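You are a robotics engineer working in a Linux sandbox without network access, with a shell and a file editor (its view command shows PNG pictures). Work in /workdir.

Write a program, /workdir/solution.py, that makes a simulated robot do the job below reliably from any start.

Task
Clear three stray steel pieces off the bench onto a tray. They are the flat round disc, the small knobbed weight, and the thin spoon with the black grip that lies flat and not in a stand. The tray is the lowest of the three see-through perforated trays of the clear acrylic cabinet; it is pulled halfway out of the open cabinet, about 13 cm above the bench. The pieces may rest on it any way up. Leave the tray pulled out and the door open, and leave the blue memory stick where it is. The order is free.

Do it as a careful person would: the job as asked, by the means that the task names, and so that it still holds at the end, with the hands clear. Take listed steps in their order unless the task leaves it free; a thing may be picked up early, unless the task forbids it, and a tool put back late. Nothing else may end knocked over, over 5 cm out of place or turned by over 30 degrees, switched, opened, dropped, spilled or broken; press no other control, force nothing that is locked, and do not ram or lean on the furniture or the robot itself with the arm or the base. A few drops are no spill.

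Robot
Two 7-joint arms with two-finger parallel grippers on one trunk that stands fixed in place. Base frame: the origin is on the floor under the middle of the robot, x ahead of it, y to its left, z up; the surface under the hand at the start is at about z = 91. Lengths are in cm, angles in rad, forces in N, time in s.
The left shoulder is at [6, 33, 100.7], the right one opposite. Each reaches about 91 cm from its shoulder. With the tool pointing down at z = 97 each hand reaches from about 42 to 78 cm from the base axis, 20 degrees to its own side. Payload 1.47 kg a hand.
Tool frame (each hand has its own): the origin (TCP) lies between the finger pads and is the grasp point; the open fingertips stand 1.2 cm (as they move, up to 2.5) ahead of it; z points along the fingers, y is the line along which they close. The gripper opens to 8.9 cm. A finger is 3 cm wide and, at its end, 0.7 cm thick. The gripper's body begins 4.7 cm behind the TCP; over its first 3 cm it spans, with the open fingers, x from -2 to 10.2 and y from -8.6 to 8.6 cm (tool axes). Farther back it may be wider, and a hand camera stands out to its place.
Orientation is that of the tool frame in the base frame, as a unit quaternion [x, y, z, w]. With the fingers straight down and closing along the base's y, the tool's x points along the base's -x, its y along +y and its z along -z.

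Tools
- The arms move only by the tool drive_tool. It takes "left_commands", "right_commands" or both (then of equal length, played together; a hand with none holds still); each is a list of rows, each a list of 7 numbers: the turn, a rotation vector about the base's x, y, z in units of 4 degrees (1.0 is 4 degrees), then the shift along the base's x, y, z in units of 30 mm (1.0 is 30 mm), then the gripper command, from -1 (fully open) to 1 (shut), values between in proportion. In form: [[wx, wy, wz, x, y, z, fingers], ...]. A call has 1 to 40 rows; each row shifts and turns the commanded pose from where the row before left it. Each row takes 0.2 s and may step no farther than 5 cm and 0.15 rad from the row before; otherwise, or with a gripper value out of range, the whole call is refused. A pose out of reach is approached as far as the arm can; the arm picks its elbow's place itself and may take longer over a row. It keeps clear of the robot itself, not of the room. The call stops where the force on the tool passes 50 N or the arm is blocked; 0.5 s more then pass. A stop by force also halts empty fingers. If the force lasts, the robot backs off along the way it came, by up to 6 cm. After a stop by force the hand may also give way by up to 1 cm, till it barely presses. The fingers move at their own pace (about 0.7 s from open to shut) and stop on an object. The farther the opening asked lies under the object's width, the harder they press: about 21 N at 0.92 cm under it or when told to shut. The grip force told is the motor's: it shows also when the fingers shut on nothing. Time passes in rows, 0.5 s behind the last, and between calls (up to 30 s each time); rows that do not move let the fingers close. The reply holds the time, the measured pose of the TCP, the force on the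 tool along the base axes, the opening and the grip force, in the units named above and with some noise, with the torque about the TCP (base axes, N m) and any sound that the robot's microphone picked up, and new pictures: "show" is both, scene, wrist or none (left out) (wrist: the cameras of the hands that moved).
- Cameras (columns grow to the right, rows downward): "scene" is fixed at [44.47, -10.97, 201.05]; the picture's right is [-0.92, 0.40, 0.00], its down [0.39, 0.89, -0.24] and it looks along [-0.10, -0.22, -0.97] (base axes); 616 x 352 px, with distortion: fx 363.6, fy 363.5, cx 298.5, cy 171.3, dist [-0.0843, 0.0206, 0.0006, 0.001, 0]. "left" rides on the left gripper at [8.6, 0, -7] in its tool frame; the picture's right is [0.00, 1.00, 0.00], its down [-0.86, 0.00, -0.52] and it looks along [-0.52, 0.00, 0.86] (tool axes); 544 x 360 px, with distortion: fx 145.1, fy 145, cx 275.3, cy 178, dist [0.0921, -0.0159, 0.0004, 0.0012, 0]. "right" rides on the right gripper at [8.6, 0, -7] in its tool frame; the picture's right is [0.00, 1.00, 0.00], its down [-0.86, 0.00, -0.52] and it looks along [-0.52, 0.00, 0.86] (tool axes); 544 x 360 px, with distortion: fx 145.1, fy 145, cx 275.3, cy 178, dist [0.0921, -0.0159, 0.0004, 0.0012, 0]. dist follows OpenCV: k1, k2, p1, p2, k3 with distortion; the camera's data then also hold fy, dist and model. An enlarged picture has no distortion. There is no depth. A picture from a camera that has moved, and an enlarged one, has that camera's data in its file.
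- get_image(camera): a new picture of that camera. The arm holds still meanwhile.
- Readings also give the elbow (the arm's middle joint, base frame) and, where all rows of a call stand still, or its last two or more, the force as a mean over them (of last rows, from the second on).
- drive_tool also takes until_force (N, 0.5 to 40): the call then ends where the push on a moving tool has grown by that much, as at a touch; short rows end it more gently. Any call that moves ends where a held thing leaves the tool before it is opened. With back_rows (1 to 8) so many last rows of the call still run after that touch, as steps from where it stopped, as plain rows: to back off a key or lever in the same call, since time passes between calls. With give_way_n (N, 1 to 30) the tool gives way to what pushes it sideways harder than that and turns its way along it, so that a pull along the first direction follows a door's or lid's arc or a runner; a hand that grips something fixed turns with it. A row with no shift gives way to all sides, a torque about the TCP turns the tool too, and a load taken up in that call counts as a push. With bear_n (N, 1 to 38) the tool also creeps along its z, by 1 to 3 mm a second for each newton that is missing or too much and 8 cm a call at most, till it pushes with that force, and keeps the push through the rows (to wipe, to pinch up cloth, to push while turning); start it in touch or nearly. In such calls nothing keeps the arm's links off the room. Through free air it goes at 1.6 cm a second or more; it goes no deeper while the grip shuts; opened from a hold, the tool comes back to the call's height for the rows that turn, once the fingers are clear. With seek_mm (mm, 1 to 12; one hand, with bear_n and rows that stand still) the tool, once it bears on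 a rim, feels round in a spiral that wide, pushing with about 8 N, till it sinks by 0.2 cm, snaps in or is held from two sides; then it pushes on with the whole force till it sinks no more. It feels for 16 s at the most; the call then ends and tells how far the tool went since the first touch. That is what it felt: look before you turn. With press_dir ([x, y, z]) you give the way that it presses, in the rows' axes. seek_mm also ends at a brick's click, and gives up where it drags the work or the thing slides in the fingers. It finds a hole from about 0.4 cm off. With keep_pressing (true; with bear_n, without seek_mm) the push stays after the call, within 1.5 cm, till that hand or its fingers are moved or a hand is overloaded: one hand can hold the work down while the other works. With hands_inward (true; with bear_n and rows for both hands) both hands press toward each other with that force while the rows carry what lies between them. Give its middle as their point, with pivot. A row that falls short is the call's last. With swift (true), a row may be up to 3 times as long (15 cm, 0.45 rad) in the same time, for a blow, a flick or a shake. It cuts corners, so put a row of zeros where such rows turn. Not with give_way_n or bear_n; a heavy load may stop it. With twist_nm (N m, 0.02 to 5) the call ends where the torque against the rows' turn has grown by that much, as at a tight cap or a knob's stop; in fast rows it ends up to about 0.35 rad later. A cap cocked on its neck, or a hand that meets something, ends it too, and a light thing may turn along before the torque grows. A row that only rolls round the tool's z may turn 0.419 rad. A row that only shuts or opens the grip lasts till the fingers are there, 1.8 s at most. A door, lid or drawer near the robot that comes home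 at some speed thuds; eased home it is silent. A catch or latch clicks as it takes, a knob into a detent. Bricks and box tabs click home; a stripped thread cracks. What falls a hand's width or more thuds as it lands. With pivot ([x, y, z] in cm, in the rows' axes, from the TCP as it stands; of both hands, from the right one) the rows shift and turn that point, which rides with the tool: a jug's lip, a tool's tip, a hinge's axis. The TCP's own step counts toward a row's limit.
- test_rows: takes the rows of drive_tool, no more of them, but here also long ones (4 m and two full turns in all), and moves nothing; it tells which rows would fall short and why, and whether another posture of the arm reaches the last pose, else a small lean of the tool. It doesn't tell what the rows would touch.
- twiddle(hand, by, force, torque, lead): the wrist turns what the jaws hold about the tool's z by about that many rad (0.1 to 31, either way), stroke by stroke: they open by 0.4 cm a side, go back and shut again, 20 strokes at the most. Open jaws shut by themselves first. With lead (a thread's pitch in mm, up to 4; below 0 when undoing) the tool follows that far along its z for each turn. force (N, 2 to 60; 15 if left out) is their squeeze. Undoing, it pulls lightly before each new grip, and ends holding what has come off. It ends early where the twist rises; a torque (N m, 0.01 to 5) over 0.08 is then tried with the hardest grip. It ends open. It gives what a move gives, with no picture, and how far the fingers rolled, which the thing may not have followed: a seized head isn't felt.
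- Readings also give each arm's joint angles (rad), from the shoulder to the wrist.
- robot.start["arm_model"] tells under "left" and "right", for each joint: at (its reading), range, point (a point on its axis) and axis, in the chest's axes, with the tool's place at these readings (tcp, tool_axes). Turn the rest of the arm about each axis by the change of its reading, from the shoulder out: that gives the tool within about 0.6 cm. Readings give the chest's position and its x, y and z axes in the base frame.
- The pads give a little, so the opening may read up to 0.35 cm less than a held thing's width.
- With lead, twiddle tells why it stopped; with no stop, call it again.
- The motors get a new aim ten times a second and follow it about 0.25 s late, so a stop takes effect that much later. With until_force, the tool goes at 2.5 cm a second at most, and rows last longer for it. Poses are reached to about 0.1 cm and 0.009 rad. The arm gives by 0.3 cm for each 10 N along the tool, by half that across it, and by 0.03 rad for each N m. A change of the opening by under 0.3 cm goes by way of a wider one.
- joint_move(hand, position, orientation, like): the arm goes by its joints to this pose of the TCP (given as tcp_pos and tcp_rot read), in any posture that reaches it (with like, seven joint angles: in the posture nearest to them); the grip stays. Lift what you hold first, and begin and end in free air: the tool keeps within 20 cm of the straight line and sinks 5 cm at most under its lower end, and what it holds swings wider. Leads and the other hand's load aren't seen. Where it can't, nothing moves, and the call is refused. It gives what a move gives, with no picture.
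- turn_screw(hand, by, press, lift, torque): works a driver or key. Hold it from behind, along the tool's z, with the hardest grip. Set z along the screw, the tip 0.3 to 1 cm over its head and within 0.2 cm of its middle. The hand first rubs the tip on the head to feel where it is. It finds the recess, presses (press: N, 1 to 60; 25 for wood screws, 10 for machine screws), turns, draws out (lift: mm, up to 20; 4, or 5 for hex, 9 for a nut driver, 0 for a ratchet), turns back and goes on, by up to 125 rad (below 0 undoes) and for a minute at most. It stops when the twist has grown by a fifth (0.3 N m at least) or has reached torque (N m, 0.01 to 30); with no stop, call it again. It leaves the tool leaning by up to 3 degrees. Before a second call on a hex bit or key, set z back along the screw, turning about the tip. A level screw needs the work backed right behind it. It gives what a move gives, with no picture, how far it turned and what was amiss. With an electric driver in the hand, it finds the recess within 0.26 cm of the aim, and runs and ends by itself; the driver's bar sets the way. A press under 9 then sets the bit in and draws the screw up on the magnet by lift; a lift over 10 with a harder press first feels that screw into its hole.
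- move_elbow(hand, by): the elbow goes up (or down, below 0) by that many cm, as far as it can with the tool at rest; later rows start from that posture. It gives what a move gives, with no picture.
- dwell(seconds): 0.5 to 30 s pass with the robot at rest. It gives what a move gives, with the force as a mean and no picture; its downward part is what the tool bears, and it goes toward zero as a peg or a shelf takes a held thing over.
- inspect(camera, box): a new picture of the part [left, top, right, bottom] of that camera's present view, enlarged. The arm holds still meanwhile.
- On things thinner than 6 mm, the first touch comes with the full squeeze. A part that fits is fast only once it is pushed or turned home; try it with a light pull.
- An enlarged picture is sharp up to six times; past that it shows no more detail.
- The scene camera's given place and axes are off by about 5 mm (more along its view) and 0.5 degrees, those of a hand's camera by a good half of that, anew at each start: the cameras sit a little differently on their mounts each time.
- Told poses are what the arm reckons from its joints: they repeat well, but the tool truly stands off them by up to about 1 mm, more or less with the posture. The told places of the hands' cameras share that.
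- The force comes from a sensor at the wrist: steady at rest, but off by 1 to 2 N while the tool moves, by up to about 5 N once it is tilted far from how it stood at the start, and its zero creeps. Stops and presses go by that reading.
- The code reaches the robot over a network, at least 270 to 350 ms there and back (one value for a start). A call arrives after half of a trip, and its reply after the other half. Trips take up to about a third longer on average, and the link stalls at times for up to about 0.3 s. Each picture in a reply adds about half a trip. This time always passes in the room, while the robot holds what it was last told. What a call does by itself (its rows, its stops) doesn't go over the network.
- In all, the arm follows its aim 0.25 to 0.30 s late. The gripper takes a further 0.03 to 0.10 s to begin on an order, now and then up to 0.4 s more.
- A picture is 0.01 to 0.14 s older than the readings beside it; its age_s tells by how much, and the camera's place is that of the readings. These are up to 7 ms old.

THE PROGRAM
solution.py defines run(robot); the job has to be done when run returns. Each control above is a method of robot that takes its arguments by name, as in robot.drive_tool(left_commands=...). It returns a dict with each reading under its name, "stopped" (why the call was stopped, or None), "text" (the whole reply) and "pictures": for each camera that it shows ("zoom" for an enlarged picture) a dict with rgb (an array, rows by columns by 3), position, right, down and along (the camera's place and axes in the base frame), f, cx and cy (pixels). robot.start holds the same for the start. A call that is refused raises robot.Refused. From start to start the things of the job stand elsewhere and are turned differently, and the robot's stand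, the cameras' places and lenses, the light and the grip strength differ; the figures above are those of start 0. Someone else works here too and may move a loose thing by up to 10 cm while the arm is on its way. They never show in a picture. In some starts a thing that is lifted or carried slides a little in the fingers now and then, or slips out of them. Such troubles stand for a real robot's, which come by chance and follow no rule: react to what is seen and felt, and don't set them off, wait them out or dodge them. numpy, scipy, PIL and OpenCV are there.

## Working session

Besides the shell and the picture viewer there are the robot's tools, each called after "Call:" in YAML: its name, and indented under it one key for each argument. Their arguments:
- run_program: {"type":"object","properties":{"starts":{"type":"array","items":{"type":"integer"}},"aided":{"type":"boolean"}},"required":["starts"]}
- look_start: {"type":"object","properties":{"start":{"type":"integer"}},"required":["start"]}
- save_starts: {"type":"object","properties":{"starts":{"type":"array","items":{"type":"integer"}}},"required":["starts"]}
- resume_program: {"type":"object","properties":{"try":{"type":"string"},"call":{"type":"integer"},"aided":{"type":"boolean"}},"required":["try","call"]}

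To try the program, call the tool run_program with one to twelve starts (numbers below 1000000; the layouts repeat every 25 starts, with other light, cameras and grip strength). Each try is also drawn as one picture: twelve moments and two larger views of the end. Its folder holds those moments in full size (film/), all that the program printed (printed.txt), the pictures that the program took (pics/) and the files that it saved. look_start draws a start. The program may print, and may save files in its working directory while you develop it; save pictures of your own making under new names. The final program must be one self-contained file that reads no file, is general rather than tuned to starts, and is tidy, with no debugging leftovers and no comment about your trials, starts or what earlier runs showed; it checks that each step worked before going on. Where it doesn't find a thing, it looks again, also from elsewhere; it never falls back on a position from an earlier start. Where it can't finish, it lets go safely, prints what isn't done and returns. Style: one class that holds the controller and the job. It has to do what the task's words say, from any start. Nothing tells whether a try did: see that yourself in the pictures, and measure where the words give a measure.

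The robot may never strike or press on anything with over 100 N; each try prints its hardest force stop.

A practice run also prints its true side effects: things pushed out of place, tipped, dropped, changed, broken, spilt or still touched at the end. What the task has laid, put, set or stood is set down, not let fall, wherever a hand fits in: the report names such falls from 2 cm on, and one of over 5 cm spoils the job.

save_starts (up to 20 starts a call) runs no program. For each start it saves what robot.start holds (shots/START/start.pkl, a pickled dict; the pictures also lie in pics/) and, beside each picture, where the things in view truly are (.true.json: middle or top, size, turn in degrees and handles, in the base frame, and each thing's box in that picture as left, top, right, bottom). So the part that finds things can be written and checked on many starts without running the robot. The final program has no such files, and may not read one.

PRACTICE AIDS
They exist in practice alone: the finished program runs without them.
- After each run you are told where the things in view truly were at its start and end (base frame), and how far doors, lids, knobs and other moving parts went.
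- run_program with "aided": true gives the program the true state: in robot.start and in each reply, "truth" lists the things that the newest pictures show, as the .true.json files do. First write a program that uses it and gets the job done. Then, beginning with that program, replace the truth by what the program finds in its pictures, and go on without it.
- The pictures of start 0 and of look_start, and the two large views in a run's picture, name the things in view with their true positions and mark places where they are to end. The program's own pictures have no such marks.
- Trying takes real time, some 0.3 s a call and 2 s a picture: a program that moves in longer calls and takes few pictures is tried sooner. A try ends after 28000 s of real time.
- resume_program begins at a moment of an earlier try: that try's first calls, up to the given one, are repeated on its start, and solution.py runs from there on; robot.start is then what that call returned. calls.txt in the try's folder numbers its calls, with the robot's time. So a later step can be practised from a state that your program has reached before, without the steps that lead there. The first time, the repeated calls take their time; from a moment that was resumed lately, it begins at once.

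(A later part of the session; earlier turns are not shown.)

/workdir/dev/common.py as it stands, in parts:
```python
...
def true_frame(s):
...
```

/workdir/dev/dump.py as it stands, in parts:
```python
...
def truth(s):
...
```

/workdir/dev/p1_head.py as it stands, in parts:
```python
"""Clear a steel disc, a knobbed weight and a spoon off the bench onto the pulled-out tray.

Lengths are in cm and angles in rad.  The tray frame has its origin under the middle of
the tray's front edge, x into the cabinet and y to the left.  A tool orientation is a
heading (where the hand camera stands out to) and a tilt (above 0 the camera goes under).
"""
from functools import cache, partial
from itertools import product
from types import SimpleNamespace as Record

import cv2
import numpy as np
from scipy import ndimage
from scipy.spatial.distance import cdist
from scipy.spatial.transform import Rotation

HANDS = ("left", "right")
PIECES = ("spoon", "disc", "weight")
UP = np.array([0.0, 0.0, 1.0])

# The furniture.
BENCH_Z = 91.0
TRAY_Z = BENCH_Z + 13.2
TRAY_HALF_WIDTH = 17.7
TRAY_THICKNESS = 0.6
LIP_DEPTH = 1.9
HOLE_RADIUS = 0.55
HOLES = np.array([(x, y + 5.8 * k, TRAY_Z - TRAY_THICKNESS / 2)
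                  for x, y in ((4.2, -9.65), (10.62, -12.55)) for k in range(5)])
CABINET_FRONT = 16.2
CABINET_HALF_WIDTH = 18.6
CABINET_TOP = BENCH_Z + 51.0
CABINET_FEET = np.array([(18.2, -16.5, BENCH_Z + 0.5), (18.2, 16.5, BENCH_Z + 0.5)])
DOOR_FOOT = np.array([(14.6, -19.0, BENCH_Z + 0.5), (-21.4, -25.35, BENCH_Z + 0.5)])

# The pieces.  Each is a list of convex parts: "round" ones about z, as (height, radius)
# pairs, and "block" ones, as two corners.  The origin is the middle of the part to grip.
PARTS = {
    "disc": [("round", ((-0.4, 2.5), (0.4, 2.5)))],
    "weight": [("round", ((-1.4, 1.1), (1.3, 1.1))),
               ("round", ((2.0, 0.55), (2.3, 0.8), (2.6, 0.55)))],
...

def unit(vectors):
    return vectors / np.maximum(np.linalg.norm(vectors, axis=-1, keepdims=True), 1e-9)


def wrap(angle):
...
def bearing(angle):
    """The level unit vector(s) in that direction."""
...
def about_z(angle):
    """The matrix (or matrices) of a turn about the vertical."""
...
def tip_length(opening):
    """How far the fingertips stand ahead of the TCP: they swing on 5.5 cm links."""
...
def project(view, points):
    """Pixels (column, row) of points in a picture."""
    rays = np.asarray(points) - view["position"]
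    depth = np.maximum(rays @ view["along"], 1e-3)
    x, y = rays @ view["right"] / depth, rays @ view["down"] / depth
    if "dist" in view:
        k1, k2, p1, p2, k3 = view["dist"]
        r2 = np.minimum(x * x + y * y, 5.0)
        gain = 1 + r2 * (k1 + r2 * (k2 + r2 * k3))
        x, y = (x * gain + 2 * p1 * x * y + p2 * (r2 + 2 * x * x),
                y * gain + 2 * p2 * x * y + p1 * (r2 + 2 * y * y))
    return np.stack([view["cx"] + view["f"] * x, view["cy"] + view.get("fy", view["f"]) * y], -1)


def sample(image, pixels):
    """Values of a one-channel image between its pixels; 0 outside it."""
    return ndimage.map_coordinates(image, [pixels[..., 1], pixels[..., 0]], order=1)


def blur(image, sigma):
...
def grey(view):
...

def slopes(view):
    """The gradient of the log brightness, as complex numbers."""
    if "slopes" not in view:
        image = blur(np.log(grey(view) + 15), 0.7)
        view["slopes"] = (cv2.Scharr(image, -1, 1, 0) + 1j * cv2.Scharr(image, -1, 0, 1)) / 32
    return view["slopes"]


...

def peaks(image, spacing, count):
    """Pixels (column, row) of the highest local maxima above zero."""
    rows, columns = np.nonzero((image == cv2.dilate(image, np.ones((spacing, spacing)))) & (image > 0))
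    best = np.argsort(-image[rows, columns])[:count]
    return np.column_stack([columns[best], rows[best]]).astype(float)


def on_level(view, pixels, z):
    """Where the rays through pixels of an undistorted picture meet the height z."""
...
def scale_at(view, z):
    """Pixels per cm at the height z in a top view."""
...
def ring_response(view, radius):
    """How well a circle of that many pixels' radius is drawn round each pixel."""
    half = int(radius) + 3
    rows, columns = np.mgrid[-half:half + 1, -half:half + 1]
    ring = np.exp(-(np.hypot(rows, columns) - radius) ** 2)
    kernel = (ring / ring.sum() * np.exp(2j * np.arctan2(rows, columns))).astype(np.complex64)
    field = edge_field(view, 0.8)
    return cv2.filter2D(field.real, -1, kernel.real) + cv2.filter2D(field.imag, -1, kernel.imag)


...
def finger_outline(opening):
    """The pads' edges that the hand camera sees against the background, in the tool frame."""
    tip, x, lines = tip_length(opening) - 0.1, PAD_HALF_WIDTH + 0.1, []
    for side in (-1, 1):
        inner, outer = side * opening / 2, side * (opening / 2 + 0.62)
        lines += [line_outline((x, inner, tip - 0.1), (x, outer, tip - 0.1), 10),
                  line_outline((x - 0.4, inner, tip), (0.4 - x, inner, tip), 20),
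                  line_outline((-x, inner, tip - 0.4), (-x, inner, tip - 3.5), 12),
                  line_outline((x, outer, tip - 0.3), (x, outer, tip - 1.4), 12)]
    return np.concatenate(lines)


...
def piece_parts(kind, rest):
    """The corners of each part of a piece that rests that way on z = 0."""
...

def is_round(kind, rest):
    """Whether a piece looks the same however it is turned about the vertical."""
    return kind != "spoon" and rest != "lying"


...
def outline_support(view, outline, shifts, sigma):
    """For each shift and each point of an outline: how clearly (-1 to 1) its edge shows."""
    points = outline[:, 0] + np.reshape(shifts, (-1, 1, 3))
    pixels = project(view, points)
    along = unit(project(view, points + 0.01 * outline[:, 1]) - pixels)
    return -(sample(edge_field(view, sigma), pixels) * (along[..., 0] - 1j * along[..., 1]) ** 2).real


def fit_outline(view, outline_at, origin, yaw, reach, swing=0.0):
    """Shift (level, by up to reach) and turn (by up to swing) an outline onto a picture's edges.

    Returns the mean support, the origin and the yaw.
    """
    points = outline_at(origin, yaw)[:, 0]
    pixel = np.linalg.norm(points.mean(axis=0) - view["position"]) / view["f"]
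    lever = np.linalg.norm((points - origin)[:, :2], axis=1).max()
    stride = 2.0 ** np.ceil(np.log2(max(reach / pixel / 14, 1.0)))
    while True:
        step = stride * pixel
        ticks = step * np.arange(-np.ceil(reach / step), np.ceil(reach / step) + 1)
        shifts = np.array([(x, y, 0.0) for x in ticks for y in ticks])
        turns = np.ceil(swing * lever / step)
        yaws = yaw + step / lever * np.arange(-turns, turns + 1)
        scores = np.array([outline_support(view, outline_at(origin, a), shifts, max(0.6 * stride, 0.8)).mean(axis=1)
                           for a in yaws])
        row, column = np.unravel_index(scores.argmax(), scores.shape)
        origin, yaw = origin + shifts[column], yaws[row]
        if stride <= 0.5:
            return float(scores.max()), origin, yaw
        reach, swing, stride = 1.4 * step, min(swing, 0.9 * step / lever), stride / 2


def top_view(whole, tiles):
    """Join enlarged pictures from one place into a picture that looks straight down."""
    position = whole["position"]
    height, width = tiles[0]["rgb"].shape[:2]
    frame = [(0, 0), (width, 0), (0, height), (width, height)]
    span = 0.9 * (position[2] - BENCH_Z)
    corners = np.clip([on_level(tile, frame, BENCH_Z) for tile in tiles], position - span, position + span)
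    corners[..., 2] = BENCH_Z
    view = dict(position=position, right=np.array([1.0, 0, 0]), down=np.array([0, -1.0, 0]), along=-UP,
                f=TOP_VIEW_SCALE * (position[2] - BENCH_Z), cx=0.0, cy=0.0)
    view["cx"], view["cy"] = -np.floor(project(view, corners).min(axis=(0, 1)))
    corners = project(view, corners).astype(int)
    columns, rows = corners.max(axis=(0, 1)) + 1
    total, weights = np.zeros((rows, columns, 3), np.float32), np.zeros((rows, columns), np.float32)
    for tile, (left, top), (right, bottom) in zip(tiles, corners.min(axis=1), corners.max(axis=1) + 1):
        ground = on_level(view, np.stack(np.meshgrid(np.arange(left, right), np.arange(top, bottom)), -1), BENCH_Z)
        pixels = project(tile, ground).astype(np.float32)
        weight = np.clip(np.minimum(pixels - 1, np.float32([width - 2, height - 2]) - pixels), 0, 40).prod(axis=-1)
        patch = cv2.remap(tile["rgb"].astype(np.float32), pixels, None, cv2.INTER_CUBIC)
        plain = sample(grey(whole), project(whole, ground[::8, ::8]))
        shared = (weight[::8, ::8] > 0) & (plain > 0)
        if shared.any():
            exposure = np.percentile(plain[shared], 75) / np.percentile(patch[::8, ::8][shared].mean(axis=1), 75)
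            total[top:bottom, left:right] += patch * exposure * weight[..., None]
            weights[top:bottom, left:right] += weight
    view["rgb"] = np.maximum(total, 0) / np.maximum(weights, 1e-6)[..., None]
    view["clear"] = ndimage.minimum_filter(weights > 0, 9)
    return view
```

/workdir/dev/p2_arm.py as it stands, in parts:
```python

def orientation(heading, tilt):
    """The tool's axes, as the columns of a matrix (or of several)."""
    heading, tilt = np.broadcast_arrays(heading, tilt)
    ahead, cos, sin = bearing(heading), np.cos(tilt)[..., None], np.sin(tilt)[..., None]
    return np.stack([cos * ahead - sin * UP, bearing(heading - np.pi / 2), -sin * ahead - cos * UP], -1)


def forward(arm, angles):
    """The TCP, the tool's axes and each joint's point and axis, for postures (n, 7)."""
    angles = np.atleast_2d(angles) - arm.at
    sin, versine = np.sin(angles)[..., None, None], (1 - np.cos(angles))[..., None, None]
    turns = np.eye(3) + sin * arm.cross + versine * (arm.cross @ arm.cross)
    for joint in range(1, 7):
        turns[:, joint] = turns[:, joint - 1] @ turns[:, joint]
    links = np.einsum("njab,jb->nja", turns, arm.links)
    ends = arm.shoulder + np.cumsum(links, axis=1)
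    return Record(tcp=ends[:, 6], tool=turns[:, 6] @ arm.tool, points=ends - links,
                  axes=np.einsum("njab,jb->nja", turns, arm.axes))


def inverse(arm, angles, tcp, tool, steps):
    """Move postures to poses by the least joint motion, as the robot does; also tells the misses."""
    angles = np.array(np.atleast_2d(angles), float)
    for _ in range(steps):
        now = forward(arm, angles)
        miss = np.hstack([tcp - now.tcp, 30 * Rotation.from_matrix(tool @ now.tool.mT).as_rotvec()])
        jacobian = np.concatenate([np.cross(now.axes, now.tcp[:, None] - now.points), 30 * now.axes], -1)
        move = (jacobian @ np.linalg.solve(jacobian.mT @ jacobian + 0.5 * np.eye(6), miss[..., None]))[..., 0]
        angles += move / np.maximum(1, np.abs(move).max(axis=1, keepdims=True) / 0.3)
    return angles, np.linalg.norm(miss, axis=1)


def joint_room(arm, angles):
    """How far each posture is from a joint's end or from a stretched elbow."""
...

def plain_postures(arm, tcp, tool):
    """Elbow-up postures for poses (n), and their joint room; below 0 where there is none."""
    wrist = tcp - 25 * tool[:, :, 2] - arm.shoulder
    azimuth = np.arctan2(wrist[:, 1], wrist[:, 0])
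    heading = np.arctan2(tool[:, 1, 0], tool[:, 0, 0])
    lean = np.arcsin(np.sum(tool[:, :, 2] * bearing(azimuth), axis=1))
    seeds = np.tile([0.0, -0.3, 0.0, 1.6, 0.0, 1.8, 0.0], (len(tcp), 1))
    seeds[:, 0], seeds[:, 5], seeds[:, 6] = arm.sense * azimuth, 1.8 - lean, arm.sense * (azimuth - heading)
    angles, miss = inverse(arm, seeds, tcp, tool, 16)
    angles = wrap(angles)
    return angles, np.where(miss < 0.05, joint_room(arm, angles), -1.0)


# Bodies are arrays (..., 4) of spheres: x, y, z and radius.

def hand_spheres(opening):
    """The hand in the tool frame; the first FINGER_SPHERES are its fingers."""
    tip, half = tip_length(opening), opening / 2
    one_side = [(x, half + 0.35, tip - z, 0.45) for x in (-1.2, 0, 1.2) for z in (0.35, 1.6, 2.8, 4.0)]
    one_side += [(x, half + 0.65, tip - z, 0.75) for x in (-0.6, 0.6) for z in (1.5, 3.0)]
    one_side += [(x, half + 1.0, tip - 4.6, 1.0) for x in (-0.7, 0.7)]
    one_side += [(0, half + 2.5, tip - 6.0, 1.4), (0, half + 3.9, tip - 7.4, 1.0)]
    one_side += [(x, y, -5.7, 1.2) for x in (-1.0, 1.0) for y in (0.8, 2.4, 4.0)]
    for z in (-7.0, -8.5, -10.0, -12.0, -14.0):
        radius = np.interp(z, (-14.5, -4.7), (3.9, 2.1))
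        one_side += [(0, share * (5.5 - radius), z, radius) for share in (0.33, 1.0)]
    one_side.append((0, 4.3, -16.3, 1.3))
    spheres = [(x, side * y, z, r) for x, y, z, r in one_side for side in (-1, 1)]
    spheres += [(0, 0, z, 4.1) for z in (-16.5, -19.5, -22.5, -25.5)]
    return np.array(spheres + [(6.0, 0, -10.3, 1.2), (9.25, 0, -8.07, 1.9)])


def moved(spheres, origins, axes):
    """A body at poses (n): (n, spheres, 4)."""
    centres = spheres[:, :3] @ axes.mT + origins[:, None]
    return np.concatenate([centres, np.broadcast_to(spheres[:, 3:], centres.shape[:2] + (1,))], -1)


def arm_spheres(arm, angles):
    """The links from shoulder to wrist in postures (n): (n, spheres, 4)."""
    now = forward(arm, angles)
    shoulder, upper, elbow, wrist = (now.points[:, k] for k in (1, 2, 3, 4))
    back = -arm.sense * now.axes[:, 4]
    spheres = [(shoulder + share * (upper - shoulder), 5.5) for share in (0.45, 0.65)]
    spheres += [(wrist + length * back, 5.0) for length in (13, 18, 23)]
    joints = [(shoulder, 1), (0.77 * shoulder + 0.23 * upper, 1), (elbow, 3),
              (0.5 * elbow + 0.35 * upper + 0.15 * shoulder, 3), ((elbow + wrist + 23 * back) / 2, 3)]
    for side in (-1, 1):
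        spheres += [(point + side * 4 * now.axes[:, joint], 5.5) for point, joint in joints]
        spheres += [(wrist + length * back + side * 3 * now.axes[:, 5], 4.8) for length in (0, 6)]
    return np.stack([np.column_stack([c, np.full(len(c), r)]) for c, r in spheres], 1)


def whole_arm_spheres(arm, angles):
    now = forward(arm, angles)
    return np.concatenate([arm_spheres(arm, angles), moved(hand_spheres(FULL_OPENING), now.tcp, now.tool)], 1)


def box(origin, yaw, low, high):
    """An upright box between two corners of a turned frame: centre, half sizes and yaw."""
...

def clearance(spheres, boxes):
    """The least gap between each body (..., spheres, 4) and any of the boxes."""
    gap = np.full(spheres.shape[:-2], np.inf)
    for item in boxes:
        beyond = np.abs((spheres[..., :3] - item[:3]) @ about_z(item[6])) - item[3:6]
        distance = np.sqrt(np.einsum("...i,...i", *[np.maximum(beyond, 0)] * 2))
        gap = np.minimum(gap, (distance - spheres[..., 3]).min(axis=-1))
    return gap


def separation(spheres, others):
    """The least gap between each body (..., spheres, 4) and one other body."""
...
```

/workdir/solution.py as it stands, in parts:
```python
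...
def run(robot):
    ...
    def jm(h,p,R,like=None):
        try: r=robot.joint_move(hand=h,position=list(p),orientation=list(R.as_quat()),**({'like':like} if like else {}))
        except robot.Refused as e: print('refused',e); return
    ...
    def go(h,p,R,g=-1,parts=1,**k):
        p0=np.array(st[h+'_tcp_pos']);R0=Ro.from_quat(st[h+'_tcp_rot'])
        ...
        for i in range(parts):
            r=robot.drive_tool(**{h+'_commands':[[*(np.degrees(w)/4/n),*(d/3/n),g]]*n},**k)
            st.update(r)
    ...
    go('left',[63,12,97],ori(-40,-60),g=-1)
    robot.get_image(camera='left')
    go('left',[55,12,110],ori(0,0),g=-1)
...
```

View /tmp/a.png

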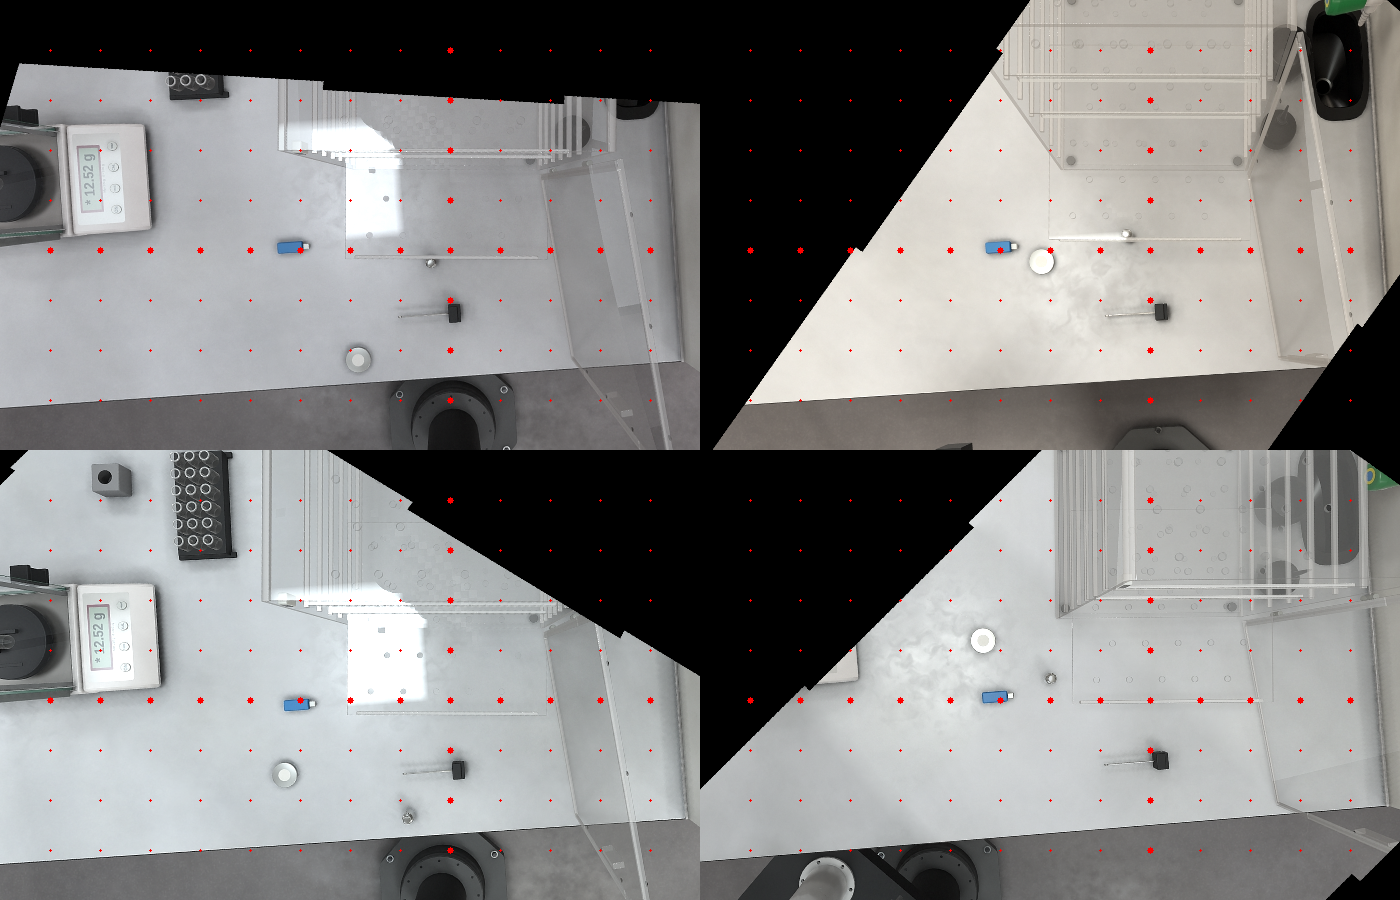

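```bash
cd /workdir && cp dev/p1_head.py dev/old_p1.py && python3 - <<'E'
import re
s=open('dev/p1_head.py').read()
head='''"""Clear a steel disc, a knobbed weight and a spoon off the bench onto the pulled-out tray.

Lengths are in cm and angles in rad.  The tray frame has its origin on the floor under the
middle of the tray's front edge, x into the cabinet and y to the left.  A pose of a tool is
its TCP, its heading (where the hand camera stands out to) and its tilt (above 0 the
fingers lean toward the heading, with the camera on top), so the pads always stand upright.
"""
from functools import cache, partial
from itertools import combinations, product
from types import SimpleNamespace as Record

import cv2
import numpy as np
from scipy.sparse.csgraph import dijkstra
from scipy.spatial.distance import cdist
from scipy.spatial.transform import Rotation

HANDS = ("left", "right")
PIECES = ("spoon", "disc", "weight")
UP = np.array([0.0, 0.0, 1.0])
LEVEL = 1 - UP

# The furniture, in the tray frame.
BENCH_Z = 91.0
TRAY_Z = BENCH_Z + 13.2
TRAY_HALF_WIDTH = 17.7
TRAY_THICKNESS = 0.4
HOLE_RADIUS = 0.55
HOLES = np.array([(x, y + 5.8 * k, TRAY_Z - TRAY_THICKNESS / 2)
                  for x, y in ((4.2, -9.65), (10.62, -12.55)) for k in range(5)])
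CABINET_FRONT = 16.2
CABINET_TOP = BENCH_Z + 51.0
CABINET_FEET = np.array([(18.2, -16.5, BENCH_Z + 0.5), (18.2, 16.5, BENCH_Z + 0.5)])
DOOR_FOOT = np.array([(14.6, -19.0, BENCH_Z + 0.5), (-21.4, -25.35, BENCH_Z + 0.5)])
SOLIDS = {
    "tray": ((0, -TRAY_HALF_WIDTH, TRAY_Z - TRAY_THICKNESS), (CABINET_FRONT, TRAY_HALF_WIDTH, TRAY_Z)),
    "tray lip": ((0, -16.2, TRAY_Z - 2), (0.7, 16.2, TRAY_Z)),
    "cabinet below the tray": ((CABINET_FRONT, -19, BENCH_Z), (55, 19, TRAY_Z)),
    "cabinet above the tray": ((CABINET_FRONT, -19, TRAY_Z + 9), (55, 19, CABINET_TOP)),
    "cabinet left side": ((CABINET_FRONT, 17, BENCH_Z), (55, 19, CABINET_TOP)),
    "cabinet right side": ((CABINET_FRONT, -45, BENCH_Z), (55, -17, CABINET_TOP)),
    "wall": ((-150, -90, 0), (90, -40, 250)),
    "back of the bench": ((28, 19, BENCH_Z), (90, 150, BENCH_Z + 25)),
    "balance": ((1, 57, BENCH_Z), (28, 72, BENCH_Z + 10)),
    "balance shield": ((0, 70, BENCH_Z), (28, 150, BENCH_Z + 40)),
}
SEARCH_AREA = ((-32, -24), (27, 72))
FREE_TRAY_AREA = ((3.0, -14.5), (24, 14.5))
LOOKOUTS = ((-4, 0), (-14, 30), (-22, 4), (0, 34), (-4, 12), (-20, 46))

# The pieces.  Each is a list of convex parts: "round" ones about z, as (height, radius)
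# pairs, and "block" ones, as two corners.  The first part is the one to grip.
PARTS = {
    "disc": [("round", ((-0.4, 2.5), (0.4, 2.5)))],
    "weight": [("round", ((-1.4, 1.1), (1.3, 1.1))),
               ("round", ((2.0, 0.55), (2.3, 0.8), (2.6, 0.55)))],
    "spoon": [("block", ((-0.5, -1.6, -1.4), (1.2, 1.6, 1.4))),
              ("block", ((-1.2, -1.6, -1.0), (-0.5, 1.6, 1.0))),
              ("block", ((1.2, -0.14, -0.14), (11.2, 0.14, 0.14)))],
}
# The ways a piece can rest, as its turn from the above (a rotation vector in quarter turns).
RESTS = {
    "disc": {"flat": (0, 0, 0)},
    "weight": {"upright": (0, 0, 0), "lying": (0, 1, 0)},
    "spoon": {"flat": (0, 0, 0), "on edge": (1, 0, 0)},
}

# The robot.
FULL_OPENING = 8.88
PAD_HALF_WIDTH = 1.5
FINGER_SPHERES = 32
STRETCHED_ELBOW = 0.55
TRUNK = np.array([(-5.0, 0.0, z, 4.5) for z in range(76, 150, 5)] + [(-5.0, y, 150.0, 9.0) for y in (-7, 0, 7)]
                 + [(6.0, y, z, 7.0) for y in (-33, 33) for z in (80, 86)])

# The handling.
TILTS = np.radians([-52, -45, -30, -15, 0, 15, 30, 45, 55, 63, 70, 75])
HEADINGS = np.radians(np.arange(-180, 180, 15))
FINGER_ROOM = 2.8  # by so much the fingers open wider than a piece
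APPROACH = 9.0  # the straight way along the fingers to a piece
HOVER = 3.0  # a carried piece's height above the tray
ROUNDS = 10

TOP_VIEW_SCALE = 10.0  # pixels per cm on the bench


'''
body=s[s.index('def unit('):]
body=body.replace('''    """Values of a one-channel image between its pixels; 0 outside it."""
    return ndimage.map_coordinates(image, [pixels[..., 1], pixels[..., 0]], order=1)
''','''    """Values of an image between its pixels; 0 outside it."""
    values = cv2.remap(image, pixels.reshape(len(pixels), -1, 2).astype(np.float32), None, cv2.INTER_LINEAR)
    return values.reshape(pixels.shape[:-1] + image.shape[2:])
''')
a=body.index('def slopes(');b=body.index('def peaks(')
body=body[:a]+'''def edge_energy(view):
    """The squared gradient of the log brightness: its size, and a vector at twice its angle."""
    image = blur(np.log(grey(view) + 15), 0.7)
    x, y = cv2.Scharr(image, -1, 1, 0) / 32, cv2.Scharr(image, -1, 0, 1) / 32
    return x * x + y * y, np.dstack([x * x - y * y, 2 * x * y])


def edge_field(view, sigma):
    """Edges as doubled-angle vectors, near 1 in size for all that stand out of the grain."""
    if ("edges", sigma) not in view:
        size, vectors = edge_energy(view)
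        clear = view.get("clear", np.ones(size.shape, bool))
        grain = max(9 * float(np.percentile(size[size > 1e-12][::7], 40)), 0.004 ** 2)
        view["edges", sigma] = blur(vectors * (clear / (size + grain))[..., None], sigma)
    return view["edges", sigma]


'''+body[b:]
body=body.replace('''    kernel = (ring / ring.sum() * np.exp(2j * np.arctan2(rows, columns))).astype(np.complex64)
    field = edge_field(view, 0.8)
    return cv2.filter2D(field.real, -1, kernel.real) + cv2.filter2D(field.imag, -1, kernel.imag)
''','''    kernel = ring / ring.sum() * np.exp(2j * np.arctan2(rows, columns))
    field = edge_field(view, 0.8)
    return cv2.filter2D(field[..., 0], -1, kernel.real) + cv2.filter2D(field[..., 1], -1, kernel.imag)
''')
body=body.replace('''    along = unit(project(view, points + 0.01 * outline[:, 1]) - pixels)
    return -(sample(edge_field(view, sigma), pixels) * (along[..., 0] - 1j * along[..., 1]) ** 2).real
''','''    x, y = unit(project(view, points[0] + 0.01 * outline[:, 1]) - pixels[0]).T
    return np.einsum("spk,kp->sp", sample(edge_field(view, sigma), pixels), [y * y - x * x, -2 * x * y])
''').replace('''"""For each shift and each point of an outline: how clearly (-1 to 1) its edge shows."""''','''"""How clearly (-1 to 1) an outline's edges show, for each of some shifts."""''').replace('''[y * y - x * x, -2 * x * y])
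''','''[y * y - x * x, -2 * x * y]).mean(axis=1)
''').replace('''np.array([outline_support(view, outline_at(origin, a), shifts, max(0.6 * stride, 0.8)).mean(axis=1)
                           for a in yaws])''','''np.array([outline_support(view, outline_at(origin, a), shifts, max(0.6 * stride, 0.8)) for a in yaws])''')
body=body.replace('max(reach / pixel / 14, 1.0)','max(reach / pixel / 14, swing * lever / pixel / 20, 1.0)')
body=body.replace('''    tip, x, lines = tip_length(opening) - 0.1, PAD_HALF_WIDTH + 0.1, []''','''    tip, x, lines = tip_length(opening) - 0.15, PAD_HALF_WIDTH + 0.1, []''').replace('side * opening / 2, side * (opening / 2 + 0.62)','side * (opening / 2 + 0.07), side * (opening / 2 + 0.69)')
body=body[:body.index('def top_view(')]+'''def top_view(whole, tiles, centre, span):
    """Join enlarged pictures from one place into one that looks straight down, round a centre."""
    position = whole["position"]
    height, width = tiles[0]["rgb"].shape[:2]
    view = dict(position=position, right=np.array([1.0, 0, 0]), down=np.array([0, -1.0, 0]), along=-UP,
                f=TOP_VIEW_SCALE * (position[2] - BENCH_Z), cx=0.0, cy=0.0)
    view["cx"], view["cy"] = span * TOP_VIEW_SCALE - project(view, centre * LEVEL + BENCH_Z * UP)
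    ticks = np.arange(2 * span * TOP_VIEW_SCALE)
    view["ground"] = ground = on_level(view, np.stack(np.meshgrid(ticks, ticks), -1), BENCH_Z)
    plain = sample(grey(whole), project(whole, ground[::4, ::4]))
    total, weights = np.zeros(ground.shape, np.float32), np.zeros(ground.shape[:2], np.float32)
    for tile in tiles:
        pixels = project(dict(tile, position=position), ground)
        weight = np.clip(np.minimum(pixels - 1, (width - 2, height - 2) - pixels), 0, 40).prod(axis=-1)
        patch = sample(tile["rgb"].astype(np.float32), pixels)
        shared = (weight[::4, ::4] > 0) & (plain > 0)
        if shared.any():
            exposure = np.percentile(plain[shared], 75) / np.percentile(patch[::4, ::4][shared].mean(axis=1), 75)
            total += patch * (exposure * weight)[..., None]
            weights += weight
    view["rgb"] = total / np.maximum(weights, 1e-6)[..., None]
    view["clear"] = cv2.erode(weights, np.ones((9, 9))) > 0
    return view


def covered_by(view, spheres):
    """The pixels of a top view that look at any of the spheres."""
    rays = unit(view["ground"][::3, ::3] - view["position"]).astype(np.float32)
    covered = np.zeros(rays.shape[:2], np.uint8)
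    for *centre, radius in spheres:
        sight = np.float32(centre - view["position"])
        if sight @ sight > radius ** 2:
            covered |= rays @ sight > np.sqrt(sight @ sight - radius ** 2)
    return cv2.resize(covered, view["clear"].shape, interpolation=cv2.INTER_NEAREST) > 0


def camera_error(view, tcp, tool, opening):
    """How far a hand camera sits off its told place, in the tool frame, judged by the fingers in view."""
    view = dict(view, grey=np.minimum(grey(view), 90))
    outline = finger_outline(opening) @ tool.T + np.array([tcp, np.zeros(3)])
    shift = np.zeros(3)
    for step, count in ((0.2, 5), (0.08, 3), (0.03, 3)):
        shifts = shift + step * np.array(list(product(range(-count, count + 1), repeat=3)))
        scores = outline_support(view, outline, shifts, max(0.8, 7 * step))
        shift = shifts[scores.argmax()]
    return -shift @ tool if scores.max() > 0.6 else np.zeros(3)


def find_tray(view):
    """The best match of the tray in a top view, starting from the pattern of its holes."""
    response = ring_response(view, HOLE_RADIUS * scale_at(view, HOLES[0, 2]))
    yaws = np.radians(np.arange(-100.0, 100.0))
    patterns = HOLES * LEVEL @ about_z(yaws).mT
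    origins = on_level(view, peaks(response, 15, 60), HOLES[0, 2])[:, None, None] - patterns
    holes = project(view, origins[..., None, :] + patterns[:, None])
    scores = sample(cv2.dilate(response, np.ones((5, 5))), holes).mean(axis=-1)
    fits = []
    for _ in range(20):
        best = np.unravel_index(scores.argmax(), scores.shape)
        fits.append(fit_outline(view, tray_outline, origins[best] * LEVEL, yaws[best[1]], 0.5, 0.02))
        scores[np.linalg.norm(origins - origins[best], axis=-1) < 1.5] = -1
    return max(fits, key=lambda fit: fit.score)


def piece_cue(view, kind, level):
    """A map of a top view that reaches about 1 where a piece of that kind seems to be."""
    scale = scale_at(view, level + 0.8)
    if kind == "disc":
        return ring_response(view, 2.5 * scale) / 0.4
    if kind == "spoon":
        around = cv2.morphologyEx(blur(grey(view), 2), cv2.MORPH_CLOSE, np.ones((int(7 * scale),) * 2))
        return blur(view["clear"] * (1 - (grey(view) + 15) / (around + 15)), 0.7 * scale) / 0.45
    size, vectors = edge_energy(view)
    size, vectors = blur(size * view["clear"], 2.5), blur(vectors * view["clear"][..., None], 2.5)
    glitter = blur(np.sqrt(np.maximum(size - np.linalg.norm(vectors, axis=2), 0)), 0.5 * scale)
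    return (glitter - blur(glitter, 1.5 * scale)) / 0.03


def fit_piece(view, kind, rest, origin, yaw, reach, swing):
    outline_at = partial(piece_outline, kind, rest, view["position"])
    piece = fit_outline(view, outline_at, origin, yaw, reach, 0.0 if is_round(kind, rest) else swing)
    piece.kind, piece.rest = kind, rest
    return piece


def find_pieces(view, kind, level, area):
    """The likeliest places of a piece that rests at that level, within an area of a top view."""
    cue, found = piece_cue(view, kind, level), []
    for column, row in peaks(cue * (cue > 0.4) * area, 31, 4):
        fits = []
        for rest in RESTS[kind]:
            middle = max(0.8, 0.6 * np.concatenate(piece_parts(kind, rest))[:, 2].max())
            origin = on_level(view, (column, row), level + middle) - middle * UP
            yaws = [0.0] if is_round(kind, rest) else np.arange(4) * np.pi / 2
            fits += [fit_piece(view, kind, rest, origin, yaw, 0.9, np.pi / 4) for yaw in yaws]
        found.append(max(fits, key=lambda fit: fit.score))
        found[-1].cue = min(float(cue[int(row), int(column)]), 1.0)
    return found


def find_stick(view, area):
    """Points over the blue memory stick and its plug, or None."""
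    red, green, blue = np.moveaxis(blur(view["rgb"], 1.5), 2, 0)
    coloured = area & (blue > 1.35 * red + 10) & (blue > 1.05 * green)
    for contour in cv2.findContours(coloured.astype(np.uint8), cv2.RETR_EXTERNAL, cv2.CHAIN_APPROX_SIMPLE)[0]:
        if 6 < cv2.contourArea(contour) / TOP_VIEW_SCALE ** 2 < 25:
            centre, sides, angle = cv2.minAreaRect(contour)
            along = bearing(np.radians(90 * (sides[1] > sides[0]) - angle))
            corners = np.array(list(product(np.linspace(-4, 4, 5), (-1.1, 1.1), (-0.6, 0.6))))
            return on_level(view, centre, BENCH_Z + 0.6) + corners @ [along, np.cross(UP, along), UP]
    return None
'''
body=body.replace('''    """Shift (level, by up to reach) and turn (by up to swing) an outline onto a picture's edges.

    Returns the mean support, the origin and the yaw.
    """''','''    """Shift (level, by up to reach) and turn (by up to swing) an outline onto a picture's edges."""''').replace('return float(scores.max()), origin, yaw','return Record(score=float(scores.max()), origin=origin, yaw=yaw)')
body=body.replace('''def is_round(''','''def piece_points(piece):
    """Points spread over a piece, where it is."""
    parts = [part[::max(len(part) // 16, 1)] for part in piece_parts(piece.kind, piece.rest)]
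    spines = [np.linspace(part.min(axis=0), part.max(axis=0), 7) for part in parts if np.ptp(part[:, 0]) > 6]
    return np.concatenate(parts + spines) @ about_z(piece.yaw).T + piece.origin


def is_round(''')
open('dev/p1_head.py','w').write(head+body)

s=open('dev/p2_arm.py').read()
s=s.replace('np.stack([cos * ahead - sin * UP, bearing(heading - np.pi / 2), -sin * ahead - cos * UP], -1)','np.stack([cos * ahead + sin * UP, bearing(heading - np.pi / 2), sin * ahead - cos * UP], -1)')
s=s.replace('''def orientation(heading, tilt):
    """The tool's axes, as the columns of a matrix (or of several)."""
    heading, tilt = np.broadcast_arrays(heading, tilt)
''','''def tool_axes(poses):
    """The tool's axes at a pose, as the columns of a matrix (or of several)."""
    heading, tilt = poses[..., 3], poses[..., 4]
''')
s=s.replace('''def forward(''','''def shifted(poses, up=0.0, back=0.0):
    """Poses raised, and drawn back along the fingers."""
    poses = np.array(poses)
    poses[..., :3] += np.multiply.outer(up, UP) - back * tool_axes(poses)[..., 2]
    return poses


def arm_model(start, hand):
    model, chest = start["arm_model"][hand], np.array(start["chest axes"])
    axes = unit(np.array(model["axis"]) @ chest)
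    points = np.vstack([model["point"], model["tcp"]]) @ chest + start["chest position"]
    return Record(at=np.array(model["at"]), range=np.array(model["range"]), axes=axes, sense=np.sign(axes[0, 2]),
                  cross=np.cross(np.eye(3), axes[:, None]), links=np.diff(points, axis=0), shoulder=points[0],
                  tool=(np.array(model["tool_axes"]) @ chest).T)


def forward(''',1)
s=s.replace('''def inverse(arm, angles, tcp, tool, steps):''','''def inverse(arm, angles, poses, steps):''').replace('''    angles = np.array(np.atleast_2d(angles), float)
''','''    angles, tcp, tool = np.array(angles, float), poses[:, :3], tool_axes(poses)
''')
a=s.index('def plain_postures');b=s.index('# Bodies')
s=s[:a]+'''def plain_postures(arm, poses):
    """Elbow-up postures for poses (n), and their joint room; below 0 where there is none."""
    fingers = tool_axes(poses)[..., 2]
    wrist = poses[:, :3] - 25 * fingers - arm.shoulder
    azimuth = np.arctan2(wrist[:, 1], wrist[:, 0])
    lean = np.arcsin(np.sum(fingers * bearing(azimuth), axis=1))
    seeds = np.tile([0.0, -0.3, 0.0, 1.6, 0.0, 1.8, 0.0], (len(poses), 1))
    seeds[:, 0], seeds[:, 5], seeds[:, 6] = arm.sense * azimuth, 1.8 - lean, arm.sense * (azimuth - poses[:, 3])
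    angles, miss = inverse(arm, seeds, poses, 16)
    angles = wrap(angles)
    return angles, np.where(miss < 0.05, joint_room(arm, angles), -1.0)


'''+s[b:]
s=s.replace('''    return np.array(spheres + [(6.0, 0, -10.3, 1.2), (9.25, 0, -8.07, 1.9)])
''','''    return np.array(spheres + [(-3.7, 0, -9.9, 1.85), (6.0, 0, -10.3, 1.2), (9.15, 0, -8.1, 1.4)])
''').replace('''    one_side.append((0, 4.3, -16.3, 1.3))
''','''    one_side += [(0, 4.3, -16.3, 1.3), (-5.1, 1.2, -8.45, 0.5), (-5.1, 1.2, -11.4, 0.5)]
    one_side += [(x, 0.9, z, 0.6) for x, z in ((9.38, -7.0), (10.3, -8.36), (7.98, -7.83), (8.92, -9.2))]
''')
a=s.index('def moved(');b=s.index('def arm_spheres')
s=s[:a]+'''def as_spheres(points, radius):
    return np.concatenate([points, np.broadcast_to(radius, points.shape[:-1] + (1,))], -1)


def moved(spheres, origins, axes):
    """A body at poses (...): (..., spheres, 4)."""
    return as_spheres(spheres[..., :3] @ axes.mT + origins[..., None, :], spheres[..., 3:])


def lowest(spheres):
    return (spheres[..., 2] - spheres[..., 3]).min(axis=-1)


'''+s[b:]
s=s.replace('np.stack([np.column_stack([c, np.full(len(c), r)]) for c, r in spheres], 1)','np.stack([as_spheres(centres, radius) for centres, radius in spheres], 1)')
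s=s.replace('''def whole_arm_spheres(arm, angles):''','''def whole_arm_spheres(arm, angles, opening=FULL_OPENING):''').replace('moved(hand_spheres(FULL_OPENING), now.tcp','moved(hand_spheres(opening), now.tcp')
s=s.replace('''def clearance(''','''def box_round(points):
    """The smallest upright box round some points."""
    (x, y), (length, width), angle = cv2.minAreaRect(points[:, :2].astype(np.float32))
    low, high = points[:, 2].min(), points[:, 2].max()
    return np.array([x, y, (low + high) / 2, length / 2, width / 2, (high - low) / 2, np.radians(angle)])


def clearance(''')
s+='''

def shortfall(value, least, wanted):
    """A cost that is 0 from the wanted value up, 1 at the least value and endless below that."""
    return np.where(value < least, np.inf, (np.maximum(wanted - value, 0) / (wanted - least)) ** 2)


def grip_width(piece):
    return np.ptp(piece_parts(piece.kind, piece.rest)[0][:, 1])


def grasp_poses(piece):
    """Poses at which the pads hold a piece as low as the hand's body allows."""
    width, top = grip_width(piece), piece_parts(piece.kind, piece.rest)[0][:, 2].max()
    pad = np.array(list(product(np.linspace(-1, 1, 16) * PAD_HALF_WIDTH, [0], tip_length(width) - np.arange(12) / 5)))
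    headings = HEADINGS if is_round(piece.kind, piece.rest) else wrap(piece.yaw + np.array([0, np.pi]))
    poses = []
    for tilt in TILTS:
        axes = tool_axes(np.array([0, 0, 0, 0, tilt]))
        ahead, _, above = axes @ pad.T
        body = moved(hand_spheres(width)[FINGER_SPHERES:], np.zeros(3), axes)
        height = max(0.12 * top - above.min(), 0.4 - lowest(body))
        if height + above.min() < 0.65 * top:
            offset = ahead[height + above < top].mean()
            poses += [(*(piece.origin + height * UP - offset * bearing(a)), a, tilt) for a in headings]
    return np.array(poses)
'''
open('dev/p2_arm.py','w').write(s)
E
cat > dev/p3_job.py <<'E'


class BenchClearer:
    """The controller and the job.  A step that goes wrong raises RuntimeError."""

    def __init__(self, robot):
        self.robot = robot
        self.readings = dict(robot.start)
        self.arms = {hand: arm_model(robot.start, hand) for hand in HANDS}
        self.asked_opening = {hand: FULL_OPENING for hand in HANDS}
        self.camera_errors = {hand: camera_error(dict(robot.start["pictures"][hand]), self.pose(hand)[:3],
                                                 self.axes(hand), self.opening(hand)) for hand in HANDS}
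        self.scene_error = np.zeros(3)
        self.random = np.random.default_rng(0)
        self.tray = None
        self.stick = None
        self.pieces = {}
        self.failures = []

    # Readings

    def call(self, control, **arguments):
        try:
            reply = getattr(self.robot, control)(**arguments)
        except self.robot.Refused as refusal:
            raise RuntimeError(f"{control} was refused: {refusal}") from refusal
        self.readings.update(reply)
        return reply

    def axes(self, hand):
        return Rotation.from_quat(self.readings[f"{hand}_tcp_rot"]).as_matrix()

    def pose(self, hand):
        axes = self.axes(hand)
        heading = np.arctan2(axes[0, 1], -axes[1, 1])
        return np.r_[self.readings[f"{hand}_tcp_pos"], heading, np.arctan2(axes[2, 0], -axes[2, 2])]

    def posture(self, hand):
        return np.array(self.readings[f"{hand}_joint angles"])

    def opening(self, hand):
        return float(np.clip(self.readings[f"{hand}_gripper_width"], 0, FULL_OPENING))

    def body(self, hand):
        return whole_arm_spheres(self.arms[hand], self.posture(hand), self.opening(hand))[0]

    # What is where

    def to_tray(self, points):
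        return (points - self.tray.origin) @ about_z(self.tray.yaw)

    def from_tray(self, points):
        return self.tray.origin + np.asarray(points, float) @ about_z(self.tray.yaw).T

    def within(self, points, area):
        """Whether points lie in a rectangle of the tray frame."""
        local = self.to_tray(points)[..., :2]
        return ((local > area[0][:2]) & (local < area[1][:2])).all(axis=-1)

    def is_done(self, kind):
        return kind in self.pieces and self.pieces[kind].origin[2] > TRAY_Z - 1

    def furniture(self):
        hinge, end = self.from_tray(DOOR_FOOT * LEVEL)
        door = box(hinge, np.arctan2(*(end - hinge)[1::-1]), (-2, -1, BENCH_Z), (38, 3, CABINET_TOP))
        return [box(self.tray.origin, self.tray.yaw, *corners) for corners in SOLIDS.values()] + [door]

    def loose_things(self, but=None):
        """Points over each piece and over the memory stick."""
        things = [piece_points(piece) for kind, piece in self.pieces.items() if kind != but]
        return things if self.stick is None else things + [self.stick]

    def robot_gap(self, hand, bodies):
        """How far bodies of this arm are from the trunk and the other arm, and the hand from its shoulder."""
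        other = self.body(HANDS[1 - HANDS.index(hand)])
        shoulder = as_spheres(self.arms[hand].shoulder + np.outer((-12, -4, 2), UP), 7.0)
        return np.minimum(separation(bodies[..., 5:, :], np.vstack([TRUNK[:-4], other[other[:, 3] > 1.3]])),
                          separation(bodies[..., -len(hand_spheres(0)):, :], shoulder))

    def free_air_gap(self, hand, postures):
        """How far the arm is from everything else, for postures (n, 7)."""
        bodies = whole_arm_spheres(self.arms[hand], postures, self.opening(hand))
        solids = self.furniture() + [box_round(points) for points in self.loose_things()]
        return np.min([clearance(bodies, solids), lowest(bodies) - BENCH_Z, self.robot_gap(hand, bodies)], axis=0)

    # Moves

    def drive(self, hand, poses, step=2.5, **options):
        """Move through poses in straight lines, by step cm a row.  Tells what stopped it, if anything."""
        path = [self.pose(hand)]
        path[0][3] = poses[0][3] + wrap(path[0][3] - poses[0][3])
        for pose in poses:
            way = pose - path[-1]
            count = 1 + int(max(np.linalg.norm(way[:3]), 20 * np.linalg.norm(way[3:])) / step)
            path += list(np.linspace(path[-1], pose, count + 1)[1:])
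        path = np.array(path + path[-1:])
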